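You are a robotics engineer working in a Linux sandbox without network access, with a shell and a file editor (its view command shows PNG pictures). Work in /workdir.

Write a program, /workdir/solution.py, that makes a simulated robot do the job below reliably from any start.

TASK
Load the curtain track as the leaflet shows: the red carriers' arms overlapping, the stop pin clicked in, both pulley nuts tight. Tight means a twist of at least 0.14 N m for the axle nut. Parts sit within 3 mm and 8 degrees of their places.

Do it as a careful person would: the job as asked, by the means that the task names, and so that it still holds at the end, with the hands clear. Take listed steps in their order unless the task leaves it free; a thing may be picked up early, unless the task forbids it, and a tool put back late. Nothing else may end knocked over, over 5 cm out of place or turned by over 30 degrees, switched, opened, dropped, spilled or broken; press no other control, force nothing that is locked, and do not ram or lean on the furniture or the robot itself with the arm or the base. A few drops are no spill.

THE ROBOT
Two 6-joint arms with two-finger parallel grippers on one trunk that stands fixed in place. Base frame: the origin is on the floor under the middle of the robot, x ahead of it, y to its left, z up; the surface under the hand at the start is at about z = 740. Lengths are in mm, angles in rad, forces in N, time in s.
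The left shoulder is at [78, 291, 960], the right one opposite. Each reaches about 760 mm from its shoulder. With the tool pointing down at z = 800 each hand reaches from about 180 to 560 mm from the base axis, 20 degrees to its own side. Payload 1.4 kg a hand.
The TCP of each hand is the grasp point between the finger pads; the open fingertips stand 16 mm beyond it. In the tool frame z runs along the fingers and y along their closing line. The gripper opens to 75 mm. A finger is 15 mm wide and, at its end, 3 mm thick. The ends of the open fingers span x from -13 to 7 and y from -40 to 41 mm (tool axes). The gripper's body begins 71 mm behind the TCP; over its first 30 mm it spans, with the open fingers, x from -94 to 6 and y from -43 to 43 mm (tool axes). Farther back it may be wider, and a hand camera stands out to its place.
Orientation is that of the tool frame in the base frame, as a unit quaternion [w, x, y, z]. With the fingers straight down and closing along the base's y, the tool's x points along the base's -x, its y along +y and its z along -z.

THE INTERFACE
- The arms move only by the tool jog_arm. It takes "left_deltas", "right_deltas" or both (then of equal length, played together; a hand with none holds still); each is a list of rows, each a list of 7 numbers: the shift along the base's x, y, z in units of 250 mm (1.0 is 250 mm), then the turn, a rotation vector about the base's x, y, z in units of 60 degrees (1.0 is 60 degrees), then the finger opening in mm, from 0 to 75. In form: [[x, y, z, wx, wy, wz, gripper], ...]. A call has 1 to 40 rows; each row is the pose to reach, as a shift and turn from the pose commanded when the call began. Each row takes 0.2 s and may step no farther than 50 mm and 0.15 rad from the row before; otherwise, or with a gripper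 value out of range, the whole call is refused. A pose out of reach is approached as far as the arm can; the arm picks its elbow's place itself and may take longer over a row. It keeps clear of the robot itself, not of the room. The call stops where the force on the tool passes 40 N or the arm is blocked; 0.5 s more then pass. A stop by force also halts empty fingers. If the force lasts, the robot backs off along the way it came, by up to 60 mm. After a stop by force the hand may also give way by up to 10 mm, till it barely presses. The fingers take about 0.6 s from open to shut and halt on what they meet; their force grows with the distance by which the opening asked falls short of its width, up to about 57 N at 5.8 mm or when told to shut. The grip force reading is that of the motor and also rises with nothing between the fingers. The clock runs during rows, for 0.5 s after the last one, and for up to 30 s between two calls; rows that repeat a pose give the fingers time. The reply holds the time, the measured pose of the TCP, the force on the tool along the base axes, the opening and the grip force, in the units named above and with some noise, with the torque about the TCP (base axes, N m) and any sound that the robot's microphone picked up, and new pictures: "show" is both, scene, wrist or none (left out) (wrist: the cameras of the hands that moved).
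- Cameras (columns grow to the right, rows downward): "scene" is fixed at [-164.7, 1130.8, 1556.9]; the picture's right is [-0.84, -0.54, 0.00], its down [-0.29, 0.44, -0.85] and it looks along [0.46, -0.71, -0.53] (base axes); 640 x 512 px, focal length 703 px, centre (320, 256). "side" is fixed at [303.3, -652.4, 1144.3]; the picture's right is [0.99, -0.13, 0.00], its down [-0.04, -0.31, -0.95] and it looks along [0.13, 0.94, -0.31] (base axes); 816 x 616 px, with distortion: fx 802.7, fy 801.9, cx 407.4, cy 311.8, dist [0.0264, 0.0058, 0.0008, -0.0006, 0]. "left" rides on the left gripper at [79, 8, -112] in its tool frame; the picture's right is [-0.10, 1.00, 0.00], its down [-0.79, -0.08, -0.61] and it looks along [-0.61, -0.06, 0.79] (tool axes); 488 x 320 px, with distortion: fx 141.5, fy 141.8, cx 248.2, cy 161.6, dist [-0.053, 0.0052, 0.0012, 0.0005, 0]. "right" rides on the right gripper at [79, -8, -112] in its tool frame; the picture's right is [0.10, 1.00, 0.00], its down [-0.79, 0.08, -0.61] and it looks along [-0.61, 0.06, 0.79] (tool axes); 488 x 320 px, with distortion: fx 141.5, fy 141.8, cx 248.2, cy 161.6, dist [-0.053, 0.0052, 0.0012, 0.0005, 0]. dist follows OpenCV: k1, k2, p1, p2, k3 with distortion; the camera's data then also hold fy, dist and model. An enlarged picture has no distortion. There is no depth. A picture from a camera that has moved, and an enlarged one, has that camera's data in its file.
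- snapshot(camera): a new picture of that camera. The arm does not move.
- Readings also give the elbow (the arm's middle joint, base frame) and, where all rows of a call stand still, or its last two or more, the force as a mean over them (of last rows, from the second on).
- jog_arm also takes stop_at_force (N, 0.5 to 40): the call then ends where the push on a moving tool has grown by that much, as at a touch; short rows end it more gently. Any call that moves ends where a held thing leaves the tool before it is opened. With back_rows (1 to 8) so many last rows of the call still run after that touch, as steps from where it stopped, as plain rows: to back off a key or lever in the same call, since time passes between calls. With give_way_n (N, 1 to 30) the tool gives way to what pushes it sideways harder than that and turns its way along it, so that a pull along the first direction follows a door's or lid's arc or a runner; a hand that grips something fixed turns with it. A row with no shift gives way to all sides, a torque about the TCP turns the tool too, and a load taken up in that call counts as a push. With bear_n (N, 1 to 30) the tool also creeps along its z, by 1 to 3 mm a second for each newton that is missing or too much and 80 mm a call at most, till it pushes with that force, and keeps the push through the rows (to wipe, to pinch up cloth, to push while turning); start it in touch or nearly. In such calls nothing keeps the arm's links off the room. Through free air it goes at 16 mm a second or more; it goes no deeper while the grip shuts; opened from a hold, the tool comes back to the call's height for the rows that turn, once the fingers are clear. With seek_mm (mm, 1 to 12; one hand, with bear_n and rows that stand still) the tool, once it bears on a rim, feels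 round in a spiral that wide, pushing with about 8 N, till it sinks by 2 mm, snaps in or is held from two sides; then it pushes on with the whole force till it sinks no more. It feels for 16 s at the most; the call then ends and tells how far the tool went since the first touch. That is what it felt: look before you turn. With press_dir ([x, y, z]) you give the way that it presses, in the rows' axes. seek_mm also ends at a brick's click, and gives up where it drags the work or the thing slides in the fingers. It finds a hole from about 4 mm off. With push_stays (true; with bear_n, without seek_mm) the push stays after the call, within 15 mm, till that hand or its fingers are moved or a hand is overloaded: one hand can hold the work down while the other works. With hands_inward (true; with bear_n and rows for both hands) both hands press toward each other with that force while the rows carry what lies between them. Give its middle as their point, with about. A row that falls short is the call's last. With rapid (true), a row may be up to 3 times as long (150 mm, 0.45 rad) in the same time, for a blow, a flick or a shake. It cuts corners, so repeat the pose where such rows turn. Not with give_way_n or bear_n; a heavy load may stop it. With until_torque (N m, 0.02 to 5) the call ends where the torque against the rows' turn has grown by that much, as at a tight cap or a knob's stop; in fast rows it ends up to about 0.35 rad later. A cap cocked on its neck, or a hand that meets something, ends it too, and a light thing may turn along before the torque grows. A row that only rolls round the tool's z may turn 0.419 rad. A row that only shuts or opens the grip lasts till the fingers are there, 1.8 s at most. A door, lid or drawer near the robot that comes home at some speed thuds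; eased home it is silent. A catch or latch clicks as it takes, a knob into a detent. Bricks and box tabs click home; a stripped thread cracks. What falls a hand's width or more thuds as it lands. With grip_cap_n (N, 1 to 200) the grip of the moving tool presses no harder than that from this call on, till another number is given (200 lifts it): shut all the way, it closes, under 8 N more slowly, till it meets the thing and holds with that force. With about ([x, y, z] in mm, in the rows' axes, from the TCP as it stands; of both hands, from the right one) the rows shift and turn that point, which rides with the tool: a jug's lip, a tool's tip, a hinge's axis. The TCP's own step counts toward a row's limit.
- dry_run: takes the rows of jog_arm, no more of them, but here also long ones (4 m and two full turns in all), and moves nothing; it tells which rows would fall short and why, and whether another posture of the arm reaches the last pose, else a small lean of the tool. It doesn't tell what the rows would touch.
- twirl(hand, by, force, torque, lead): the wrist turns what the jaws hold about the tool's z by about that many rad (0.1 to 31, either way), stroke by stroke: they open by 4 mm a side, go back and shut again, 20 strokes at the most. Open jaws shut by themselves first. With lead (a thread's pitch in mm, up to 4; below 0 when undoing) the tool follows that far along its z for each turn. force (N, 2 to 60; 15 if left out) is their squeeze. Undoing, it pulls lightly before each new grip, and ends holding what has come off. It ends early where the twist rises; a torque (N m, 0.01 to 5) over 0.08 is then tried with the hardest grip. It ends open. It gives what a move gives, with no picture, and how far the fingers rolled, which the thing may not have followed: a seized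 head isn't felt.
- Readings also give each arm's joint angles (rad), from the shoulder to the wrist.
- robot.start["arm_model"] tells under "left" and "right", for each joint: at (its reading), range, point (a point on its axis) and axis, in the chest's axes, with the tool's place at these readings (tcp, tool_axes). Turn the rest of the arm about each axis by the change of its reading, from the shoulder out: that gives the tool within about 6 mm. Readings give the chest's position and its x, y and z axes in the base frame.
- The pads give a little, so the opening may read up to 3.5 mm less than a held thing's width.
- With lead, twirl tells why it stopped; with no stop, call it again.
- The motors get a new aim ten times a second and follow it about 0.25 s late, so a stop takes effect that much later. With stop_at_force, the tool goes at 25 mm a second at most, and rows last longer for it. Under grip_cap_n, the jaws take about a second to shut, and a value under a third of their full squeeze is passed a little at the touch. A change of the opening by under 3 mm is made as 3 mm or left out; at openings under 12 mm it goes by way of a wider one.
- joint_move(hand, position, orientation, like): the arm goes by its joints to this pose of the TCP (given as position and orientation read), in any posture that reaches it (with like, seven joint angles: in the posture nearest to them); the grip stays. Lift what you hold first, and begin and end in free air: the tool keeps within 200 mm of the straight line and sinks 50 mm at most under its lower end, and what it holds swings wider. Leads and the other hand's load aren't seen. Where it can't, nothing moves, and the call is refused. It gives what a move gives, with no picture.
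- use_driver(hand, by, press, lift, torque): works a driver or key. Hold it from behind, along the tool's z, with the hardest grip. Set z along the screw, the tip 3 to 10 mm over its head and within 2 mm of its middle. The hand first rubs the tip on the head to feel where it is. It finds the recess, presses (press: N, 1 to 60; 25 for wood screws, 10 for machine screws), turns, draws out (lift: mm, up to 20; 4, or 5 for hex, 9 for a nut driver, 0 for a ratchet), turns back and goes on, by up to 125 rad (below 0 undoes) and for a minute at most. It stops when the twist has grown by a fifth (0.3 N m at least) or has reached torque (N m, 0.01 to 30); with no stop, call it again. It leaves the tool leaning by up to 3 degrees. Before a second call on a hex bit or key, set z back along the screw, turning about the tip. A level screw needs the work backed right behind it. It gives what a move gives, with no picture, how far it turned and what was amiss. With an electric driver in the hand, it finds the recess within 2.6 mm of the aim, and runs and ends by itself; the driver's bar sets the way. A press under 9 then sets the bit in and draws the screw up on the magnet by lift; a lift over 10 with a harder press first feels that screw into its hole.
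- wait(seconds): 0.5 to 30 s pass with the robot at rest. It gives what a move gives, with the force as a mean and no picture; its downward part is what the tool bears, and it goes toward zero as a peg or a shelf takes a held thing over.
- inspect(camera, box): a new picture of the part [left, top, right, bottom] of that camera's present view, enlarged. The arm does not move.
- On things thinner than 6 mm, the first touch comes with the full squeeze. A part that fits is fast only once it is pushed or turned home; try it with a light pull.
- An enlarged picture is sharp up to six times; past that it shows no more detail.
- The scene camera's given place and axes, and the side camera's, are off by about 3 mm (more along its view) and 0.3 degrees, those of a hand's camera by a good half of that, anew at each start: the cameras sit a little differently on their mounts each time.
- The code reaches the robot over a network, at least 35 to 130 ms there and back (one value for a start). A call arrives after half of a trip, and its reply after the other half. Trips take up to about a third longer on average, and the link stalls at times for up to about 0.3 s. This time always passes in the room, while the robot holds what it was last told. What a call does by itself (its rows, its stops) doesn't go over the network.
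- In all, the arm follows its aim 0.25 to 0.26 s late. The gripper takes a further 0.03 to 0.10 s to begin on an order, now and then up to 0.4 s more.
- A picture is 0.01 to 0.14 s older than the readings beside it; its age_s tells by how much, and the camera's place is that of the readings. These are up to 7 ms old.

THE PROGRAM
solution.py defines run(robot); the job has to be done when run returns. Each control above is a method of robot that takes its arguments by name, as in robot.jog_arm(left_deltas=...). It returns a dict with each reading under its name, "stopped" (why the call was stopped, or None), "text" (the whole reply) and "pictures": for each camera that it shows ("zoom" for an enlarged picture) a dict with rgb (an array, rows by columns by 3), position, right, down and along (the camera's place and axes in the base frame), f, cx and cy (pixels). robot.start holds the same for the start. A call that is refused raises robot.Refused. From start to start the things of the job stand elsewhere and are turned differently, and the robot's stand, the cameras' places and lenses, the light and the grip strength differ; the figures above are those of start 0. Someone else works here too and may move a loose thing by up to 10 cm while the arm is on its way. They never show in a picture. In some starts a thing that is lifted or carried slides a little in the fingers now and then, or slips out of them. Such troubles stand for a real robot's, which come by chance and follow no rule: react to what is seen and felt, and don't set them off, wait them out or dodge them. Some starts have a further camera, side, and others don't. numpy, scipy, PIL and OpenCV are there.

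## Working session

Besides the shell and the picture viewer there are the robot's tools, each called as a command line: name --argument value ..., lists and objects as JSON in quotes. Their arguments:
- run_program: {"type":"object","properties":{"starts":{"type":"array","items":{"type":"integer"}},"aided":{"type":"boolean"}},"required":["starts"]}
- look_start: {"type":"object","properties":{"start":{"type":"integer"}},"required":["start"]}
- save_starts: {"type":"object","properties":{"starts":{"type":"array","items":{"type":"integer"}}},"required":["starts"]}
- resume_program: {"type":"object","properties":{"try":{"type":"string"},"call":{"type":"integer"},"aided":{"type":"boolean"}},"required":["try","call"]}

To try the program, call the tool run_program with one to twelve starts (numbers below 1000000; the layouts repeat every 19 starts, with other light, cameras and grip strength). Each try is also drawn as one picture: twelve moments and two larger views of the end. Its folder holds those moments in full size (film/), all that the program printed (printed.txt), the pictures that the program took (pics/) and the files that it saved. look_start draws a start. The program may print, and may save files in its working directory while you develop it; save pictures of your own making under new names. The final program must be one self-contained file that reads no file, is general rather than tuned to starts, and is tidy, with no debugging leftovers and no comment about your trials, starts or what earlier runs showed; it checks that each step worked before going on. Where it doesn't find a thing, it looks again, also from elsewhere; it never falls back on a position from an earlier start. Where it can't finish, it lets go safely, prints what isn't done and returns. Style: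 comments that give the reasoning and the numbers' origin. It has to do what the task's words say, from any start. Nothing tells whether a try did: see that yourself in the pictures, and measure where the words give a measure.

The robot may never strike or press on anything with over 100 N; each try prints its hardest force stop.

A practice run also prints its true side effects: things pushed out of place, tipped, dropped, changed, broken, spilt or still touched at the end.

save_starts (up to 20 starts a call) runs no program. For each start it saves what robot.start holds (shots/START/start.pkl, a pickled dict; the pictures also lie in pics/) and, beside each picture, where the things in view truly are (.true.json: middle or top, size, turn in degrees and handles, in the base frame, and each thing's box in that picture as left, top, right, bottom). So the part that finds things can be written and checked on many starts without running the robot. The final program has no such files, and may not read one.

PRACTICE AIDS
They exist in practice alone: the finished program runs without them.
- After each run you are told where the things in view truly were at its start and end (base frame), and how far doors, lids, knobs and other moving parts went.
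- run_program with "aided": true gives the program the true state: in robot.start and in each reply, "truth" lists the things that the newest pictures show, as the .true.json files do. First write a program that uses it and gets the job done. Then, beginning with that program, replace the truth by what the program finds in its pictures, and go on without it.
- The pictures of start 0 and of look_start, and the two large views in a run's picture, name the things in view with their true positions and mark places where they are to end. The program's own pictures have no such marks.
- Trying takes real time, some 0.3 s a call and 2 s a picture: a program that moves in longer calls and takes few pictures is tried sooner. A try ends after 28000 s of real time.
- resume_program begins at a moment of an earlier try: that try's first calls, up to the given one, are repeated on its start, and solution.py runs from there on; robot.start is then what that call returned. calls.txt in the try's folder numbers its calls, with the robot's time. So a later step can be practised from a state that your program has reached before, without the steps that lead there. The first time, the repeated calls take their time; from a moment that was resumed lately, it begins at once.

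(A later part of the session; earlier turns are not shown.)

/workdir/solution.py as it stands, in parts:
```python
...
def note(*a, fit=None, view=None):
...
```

```bash
cd /workdir && export OMP_NUM_THREADS=1; python build.py; (python tools/smoke.py 026_start40 27 2>&1 | tail -3 | cut -c1-200 & CHECK=1 python tools/fake.py 17 3 | uniq | cut -c1-200; wait); cp -r src /tmp/src_048; python build.py final; cat build.py; grep -n "note(\|DEV\|pickle\|open(\|start [0-9]\|trial\|earlier run" solution.py; awk 'length>120' solution.py | wc -l; wc solution.py; python -m pyflakes solution.py 2>&1 | head; cat src/30_vision.py src/35_detect.py
```

```text
27 59s part [-0.4 -0.4 0.2 -0.0 0.1 1.4] 0.84 168 #10
28 61s STEP clearing the left hand 
28 61s END real 42 cpu 42 
17 left: [] sim 551 calls 336 cpu 46 {'stop pin': 1.5}
3 left: [] sim 556 calls 340 cpu 40 {}
"""build.py [final] [alternative 90_run file]"""
import glob,sys
final='final' in sys.argv;alt=[a for a in sys.argv[1:] if a.endswith('.py')]
fs=sorted(glob.glob('/workdir/src/[0-9]*.py'))+alt
s=''.join(open(f).read() for f in fs)
if final: s=''.join(l for l in s.splitlines(True) if not l.rstrip().endswith('# DEV'))
else: s+=open('/workdir/tools/harness.py').read()
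compile(s,'solution.py','exec');open('/workdir/solution.py','w').write(s)
0
  1984  13247 103949 solution.py
python3.13: No module named pyflakes


# ---------------------------------------------------------------------------------------------
# Pictures, and fitting shapes to their edges
# ---------------------------------------------------------------------------------------------

class View:
    """A picture with its lens data and the pose T that the camera is believed to have had."""

    def __init__(self, picture):
        self.rgb = np.asarray(picture["rgb"], np.float32)
        self.size = np.array(self.rgb.shape[1::-1])
        self.focal = np.array([picture["f"], picture.get("fy", picture["f"])], float)
        # The camera's data count from the picture's corner, arrays from the first pixel's middle.
        self.centre = np.array([picture["cx"], picture["cy"]], float) - 0.5
        self.dist = picture.get("dist")
        self.T = pose(picture["position"])
        axes = np.array([picture["right"], picture["down"], picture["along"]], float).T
        self.T[:3, :3] = Rotation.from_matrix(axes).as_matrix()

    @property
    def eye(self):
        return self.T[:3, 3]

    def project(self, points):
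        local = (np.asarray(points, float) - self.eye) @ self.T[:3, :3]
        flat = np.clip(local[..., :2] / np.maximum(local[..., 2:], 1e-3), -4, 4)
        if self.dist is not None:
            k1, k2, p1, p2, k3 = self.dist
            x, y = flat[..., 0], flat[..., 1]
            r2 = x * x + y * y
            gain = 1 + r2 * (k1 + r2 * (k2 + r2 * k3))
            flat = np.stack([x * gain + 2 * p1 * x * y + p2 * (r2 + 2 * x * x),
                             y * gain + p1 * (r2 + 2 * y * y) + 2 * p2 * x * y], -1)
        return flat * self.focal + self.centre

    def holds(self, pixels, margin=2):
        return ((pixels >= margin) & (pixels <= self.size - 1 - margin)).all(-1)


def sample(image, pixels):
    """The image's values at a two-dimensional array of pixel places."""
    return cv2.remap(image, pixels.astype(np.float32), None, cv2.INTER_LINEAR, borderMode=cv2.BORDER_REPLICATE)


class Outline:
    """Points on those edges of a posed shape that must show in a view, `spacing` pixels apart."""

    def __init__(self, view, shape, T, others=(), spacing=4.0):
        self.view = view
        ends = shape.edges
        to_eye = apply(inv(T), view.eye) - ends[:, 0]
        front = (ends[:, 2:] * to_eye[:, None]).sum(2) > 0
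        shows = np.where(shape.smooth, front[:, 0] ^ front[:, 1], front.any(1))[shape.edge_of]
        edge, begin, span = shape.edge_of[shows], shape.begin[shows], shape.span[shows]
        a = view.project(apply(T, shape.on_edges(edge, begin)))
        b = view.project(apply(T, shape.on_edges(edge, begin + span)))
        length = np.linalg.norm(b - a, axis=1) * (view.holds(a) | view.holds(b))
        total = np.r_[0, np.cumsum(length)]
        marks = np.arange(spacing / 2, total[-1], spacing)
        piece = np.searchsorted(total, marks) - 1
        edge, share = edge[piece], begin[piece] + span[piece] * (marks - total[piece]) / length[piece]
        points, tangents = shape.on_edges(edge, share), unit(ends[edge, 1] - ends[edge, 0])

        # A ray is cast just to either side: an edge shows if nothing hides it and its sides differ.
        to_point = apply(T, points) - view.eye
        distance = np.linalg.norm(to_point, axis=1)
        aside = 0.06 * unit(np.cross(to_point, tangents @ T[:3, :3].T))
        hits = cast([(shape, T), *others], view.eye, unit(np.r_[to_point - aside, to_point + aside]))
        depth, normal, paint, _ = (np.stack(np.split(h, 2)) for h in hits)
        step = abs(depth[0] - depth[1]) > 3
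        differ = step | (paint[0] != paint[1]) | ((normal[0] * normal[1]).sum(1) < 0.6) | (edge >= shape.first_hole)
        keep = differ & (depth.min(0) > distance - 1.2) & view.holds(view.project(to_point + view.eye))
        self.points, self.tangents = points[keep], tangents[keep]
        self.place(T)

    def __len__(self):
        return len(self.points)

    def place(self, T):
        """Works out the points' pixels, and the ways along and across their edges, for this pose."""
        self.pixels = self.view.project(apply(T, self.points))
        self.along = unit(self.view.project(apply(T, self.points + 0.05 * self.tangents)) - self.pixels)
        self.across = np.c_[-self.along[:, 1], self.along[:, 0]]

    def find_edges(self, reach):
        """Notes the strongest changes of colour within `reach` pixels across each point."""
        offsets = np.arange(-np.ceil(reach) - 1.5, np.ceil(reach) + 1.6, 0.5)
        line = self.pixels[:, None] + offsets[:, None] * self.across[:, None]
        profile = np.mean([sample(self.view.rgb, line + s * self.along[:, None]) for s in (-1.5, -0.5, 0.5, 1.5)], 0)
        change = np.linalg.norm(profile[:, 3:] - profile[:, :-3], axis=2) / 1.5
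        before, here, after = change[:, :-2], change[:, 1:-1], change[:, 2:]
        strength = np.where((here > before) & (here >= after), here, 0)
        place = offsets[1:-4] + 0.75 + 0.25 * (after - before) / np.maximum(2 * here - before - after, 1e-6)
        best = np.argsort(-strength, axis=1)[:, :4]
        strength = np.take_along_axis(strength, best, 1)
        self.found = np.where(strength > 0, np.take_along_axis(place, best, 1), 0)
        # Grain makes up to about 4 grey levels a pixel; a faint edge beside a strong one is its halo.
        self.trust = np.clip((strength - 4) / 10, 0, 1) * np.sqrt(strength / (strength[:, :1] + 1e-6))

    def misses(self, T, scale):
        """For a pose: how far each point is from its likeliest edge, and that match's weight."""
        moved = ((self.view.project(apply(T, self.points)) - self.pixels) * self.across).sum(1)
        miss = self.found - moved[:, None]
        weight = self.trust * np.exp(-0.5 * (miss / scale) ** 2)
        rows, best = np.arange(len(miss)), weight.argmax(1)
        return miss[rows, best], weight[rows, best]

    def slopes(self, T):
        """Pixels across the edge for each small shift and turn of the shape in its own axes."""
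        by_shift = np.stack([((self.view.project(apply(T, self.points + d)) - self.pixels) * self.across).sum(1)
                             for d in 0.01 * np.eye(3)], 1) / 0.01
        return np.c_[by_shift, np.cross(self.points, by_shift)]


def along_table(T, doubt):
    """Doubts along and about the table's axes as a covariance in the axes of a pose."""
    own = np.kron(np.eye(2), T[:3, :3].T) * doubt
    return own @ own.T


class Fit:
    """The pose near a guess at which a shape's edges lie on the edges of the pictures.

    `doubt` is the guess's standard deviation (three shifts, three turns, in the shape's axes) or
    its covariance; `scales` are the tolerances of the rounds in pixels, from coarse to fine.
    The results are T, its inverse covariance `information`, the `count` of the outline's points
    and their `support`: 1 if all lie on strong edges, 0.6 to 0.9 for a true fit, up to 0.45 by chance.
    """

    def __init__(self, views, shape, guess, doubt, others=(), scales=(4, 2, 1, 0.7), start=None, spacing=4.0):
        doubt = np.asarray(doubt, float)
        prior = np.linalg.inv(doubt) if doubt.ndim == 2 else np.diag(doubt ** -2.0)
        self.T = guess if start is None else start
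        self.information, self.support, self.count = np.zeros((6, 6)), 0.0, 0
        for round_, scale in enumerate(scales):
            if round_ in (0, len(scales) - 2):
                self.outlines = [o for o in (Outline(v, shape, self.T, others, spacing) for v in views) if len(o)]
            if not self.outlines:
                return
            for outline in self.outlines:
                outline.place(self.T)
                outline.find_edges(2.5 * scale + 1)
            slopes = np.concatenate([o.slopes(self.T) for o in self.outlines])
            for _ in range(6):
                miss, weight = np.concatenate([o.misses(self.T, scale) for o in self.outlines], 1)
                # Neighbouring points share their errors, so each counts for a fraction only.
                weighted = slopes.T * weight / (2 * scale) ** 2
                self.information = weighted @ slopes
                pull = weighted @ miss - prior @ to_six(inv(guess) @ self.T)
                self.T = self.T @ from_six(np.linalg.solve(self.information + prior, pull))
            self.support, self.count = weight.mean(), len(weight)


def search(view, shape, poses, reach, blur, others=(), keep=3):
    """Slides each pose's outline across the picture by up to `reach` pixels; gives the best poses."""
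    soft = cv2.GaussianBlur(view.rgb, (0, 0), blur)
    gain = np.hypot(blur, 0.8) / 8
    by_x, by_y = cv2.Sobel(soft, -1, 1, 0) * gain, cv2.Sobel(soft, -1, 0, 1) * gain
    # One map of edge strength for each of 12 directions; capped, so that faint edges count too.
    whole = np.sqrt((by_x ** 2 + by_y ** 2).sum(2))
    maps = []
    for angle in np.arange(12) * np.pi / 12:
        across = np.linalg.norm(by_x * np.cos(angle) + by_y * np.sin(angle), axis=2)
        maps.append((across / (whole + 1e-3)) ** 4 * whole / (whole + 8))
    maps = np.pad(np.array(maps, np.float32), ((0, 0), (1, 1), (1, 1)), constant_values=0.2)
    slides = grid(steps(reach, blur), steps(reach, blur))
    results = []
    for T in poses:
        outline = Outline(view, shape, T, others, spacing=3 * blur)
        if len(outline) < 8:
            continue
        which = np.round(np.arctan2(outline.across[:, 1], outline.across[:, 0]) * 12 / np.pi).astype(int) % 12
        at = np.clip(np.round(outline.pixels + slides[:, None]).astype(int) + 1, 0, view.size + 1)
        score = maps[which, at[..., 1], at[..., 0]].mean(1)
        depth = np.median(apply(inv(view.T) @ T, outline.points)[:, 2])
        for _ in range(2):
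            best = score.argmax()
            results.append((score[best], shifted(T, view.T[:3, :2] @ (slides[best] / view.focal) * depth)))
            score[np.linalg.norm(slides - slides[best], axis=1) < 4 * blur] = 0
    return [T for _, T in sorted(results, key=lambda r: -r[0])[:keep]]


def enlarged(robot, camera, view, points, margin):
    """A new picture of the part of a camera's view that holds the points, at most six times enlarged."""
    pixels = np.clip(view.project(points), 0, view.size)
    low, high = pixels.min(0) - margin, pixels.max(0) + margin
    half = np.clip(((high - low) / view.size).max(), 1 / 6, 0.9) * view.size / 2
    middle = np.clip((low + high) / 2, half, view.size - half)
    return View(robot.inspect(camera=camera, box=np.r_[middle - half, middle + half].tolist())["pictures"]["zoom"])


def locate(views, shape, guesses, doubt, reach, others=(), tries=2):
    """Searches the first view within `reach` mm of the guesses and fits the best finds to all views."""
    view = views[0]
    distance = np.linalg.norm(apply(guesses[0], shape.skeleton) - view.eye, axis=1).min()
    reach *= view.focal[0] / distance
    blur = np.clip(reach / 25, 1.5, 4)
    starts = search(view, shape, guesses, reach, blur, others, keep=tries) or guesses[:1]
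    fits = [Fit(views, shape, guesses[0], doubt, others, (1.6 * blur, 2, 1.3, 0.9), start) for start in starts]
    return max(fits, key=lambda fit: fit.support)


# ---------------------------------------------------------------------------------------------
# Spotting the loose parts by their colour
# ---------------------------------------------------------------------------------------------

# Ranges of log(red / green) and log(blue / green), counted from the table's own, which takes out the
# camera's colour cast.
BARE = 0
COLOURS = {BARE: ((-0.04, 0.035), (-0.07, 0.045)), WHITE: ((0.06, 0.18), (-0.04, 0.13)),
           RED: ((0.45, 2), (-0.2, 0.3)), BLUE: ((-1, 0), (0.3, 2)),
           BRASS: ((0.06, 0.55), (-2, -0.25)), ORANGE: ((0.4, 1.3), (-1.5, -0.12))}
SURE = 0.62  # the support of a fit that needs no second thought


class Chart:
    """A view of the table, sorted by colour, in which things that are known already are blanked out."""

    def __init__(self, view, spots, known, hands):
        self.view, self.known = view, list(known)
        self.free = np.ones(view.rgb.shape[:2], np.uint8)
        for body in known + hands:
            self.blank(body)
        levels = np.log(cv2.GaussianBlur(view.rgb, (0, 0), 0.7) + 6)
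        self.chroma = levels[..., [0, 2]] - levels[..., 1:2]
        table = spots[self.at(self.free, spots) > 0]
        self.chroma -= np.median(self.at(self.chroma, table), axis=0)
        # Brass glares. It is then overexposed, or of no telling colour but paler than the table.
        light = view.rgb[..., :2].min(2)
        self.glare = (light > 235) | (light > 1.1 * np.median(self.at(light, table))) & self.coloured(WHITE)

    def blank(self, body):
        shape, T = body
        for solid in shape.solids:
            corners = apply(T, solid.rings.reshape(-1, 3))
            if apply(inv(self.view.T), corners)[:, 2].min() > 0:
                hull = cv2.convexHull(np.round(self.view.project(corners)).astype(np.int32))
                cv2.fillConvexPoly(self.free, hull, 0)
                cv2.polylines(self.free, [hull], True, 0, 2)

    def at(self, image, points):
        """The image's values where the points show; zero outside it."""
        pixels = np.clip(np.round(self.view.project(points)).astype(int), -1, self.view.size)
        return np.pad(image, [(0, 1), (0, 1)] + [(0, 0)] * (image.ndim - 2))[pixels[..., 1], pixels[..., 0]]

    def coloured(self, paint):
        low, high = np.array(COLOURS[paint]).T
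        return ((self.chroma > low) & (self.chroma < high)).all(2)

    def shows(self, paint):
        return np.where(self.glare, paint in (BRASS, WHITE), self.coloured(paint)).astype(np.float32)

    def evidence(self, paint, points):
        """Its own colour speaks for a thing, bare table against it; anything else may be hiding it."""
        return self.at(self.shows(paint) * self.free - 2 * self.shows(BARE), points)


def promising(charts, spots, paint, top):
    """The spots round which this paint shows where the top of a thing would be."""
    crown = circle(max(7, np.linalg.norm(top[:2])), top[2], corners=8)
    spots = spots[sum(chart.evidence(paint, spots[:, None] + crown).max(1) for chart in charts) > 0]
    # The leaflet and the floor may be as pale as a glider, but they have no bare table round them.
    ring = spots[:, None] + circle(30, 0, corners=12)
    seen = sum(chart.at(chart.free, ring) for chart in charts) > 0
    bare = sum(chart.at(chart.shows(BARE), ring) for chart in charts) > 0
    return spots[(seen & ~bare).mean(1) < 0.45]


def verify(shape, guesses, views, known):
    """Fits the guesses to the views; gives the support and pose of the best that runs into nothing known."""
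    tilt = 0.1 if tilt_of(guesses[0]) > 0.1 else 0.004
    fits = [Fit(views, shape, guess, along_table(guess, (5, 5, 1, tilt, tilt, 0.3)), known,
                (4, 2.5, 1.6, 1.2, 0.9), spacing=3) for guess in guesses]
    T = max(fits, key=lambda fit: fit.support * (fit.support > 0.3 and clearance(shape, fit.T, known, 0) > -3)).T
    # The views disagree by a millimetre or two, so each gets that much leeway to bear the fit out.
    checks = [Fit([view], shape, T, [1.5] * 3 + [0.01] * 3, known, (1.6, 0.9), spacing=3) for view in views]
    return sum(check.support * check.count for check in checks) / (3 + sum(check.count for check in checks)), T


def candidates(shape, charts, spots, yaws, fall=(0, 0, 0)):
    """Yields (support, pose) where the colours suggest this shape, upright or tipped over by the turn `fall`."""
    paint, fallen = shape.solids[-1].paint, np.any(fall)
    # Points well inside the shape, which vote for a pose by the colour that shows where they are.
    probes = np.concatenate([s.centre + 0.7 * (s.rings[:, ::s.rings.shape[1] // 4].reshape(-1, 3) - s.centre)
                             for s in shape.solids if s.paint == paint and s.crisp])
    rest = shape.resting(fall)
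    rest = shifted(rest, apply(rest, (0, 0, shape.high[2] / 2)) * (-1, -1, 0))
    spots = promising(charts, spots, paint, apply(rest, (0, 0, shape.high[2] - 4)))
    nudges = np.array([0, 20, -20, 180] if fallen else range(0, 360, 30))[:(len(yaws) + 1) // 2] * DEG
    for _ in range(40):
        if not len(spots):
            return
        points = spots[:, None, None] + np.array([apply(upright(0, 0, 0, yaw) @ rest, probes) for yaw in yaws])
        votes = np.array([chart.evidence(paint, points).mean(2) for chart in charts])
        where, turn = np.unravel_index(votes.sum(0).argmax(), votes.shape[1:])
        place, votes = spots[where], votes[:, where, turn]
        if votes.sum() < 0.5:
            return
        guesses = [upright(*place, yaws[turn] + nudge) @ rest for nudge in nudges]
        views = [charts[i].view for i in np.argsort(-votes)[:3] if votes[i] > 0]
        support, T = verify(shape, guesses, views, charts[0].known)
        note("spot", paint, T[:3, 3], yaw_of(T) / DEG, tilt_of(T) / DEG, votes.sum(), support)  # DEV
        # Beside a middling fit there may be a good one.
        spots = spots[np.linalg.norm(spots - place, axis=1) > (8 if 0.3 < support <= SURE else 20)]
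        if support > 0.5:
            yield support, T if fallen else upright(*T[:2, 3], place[2], yaw_of(T))


def spot(shape, count, charts, searches):
    """The poses of up to `count` things of this shape; each search is (spots, yaws, fall).

    A fallen thing fits fairly well the wrong way round, too, so weak finds have to wait till last.
    """
    found, weak = [], []

    def accept(T):
        if len(found) < count and clearance(shape, T, [(shape, U) for U in found]) > -3:
            found.append(T)
            for chart in charts:
                chart.blank((shape, T))
                chart.known.append((shape, T))

    for support, T in (find for where in searches if count for find in candidates(shape, charts, *where)):
        if support > SURE:
            accept(T)
        else:
            weak.append((support, T))
        if len(found) == count:
            break
    for _, T in sorted(weak, key=lambda find: -find[0]):
        accept(T)
    return found
```

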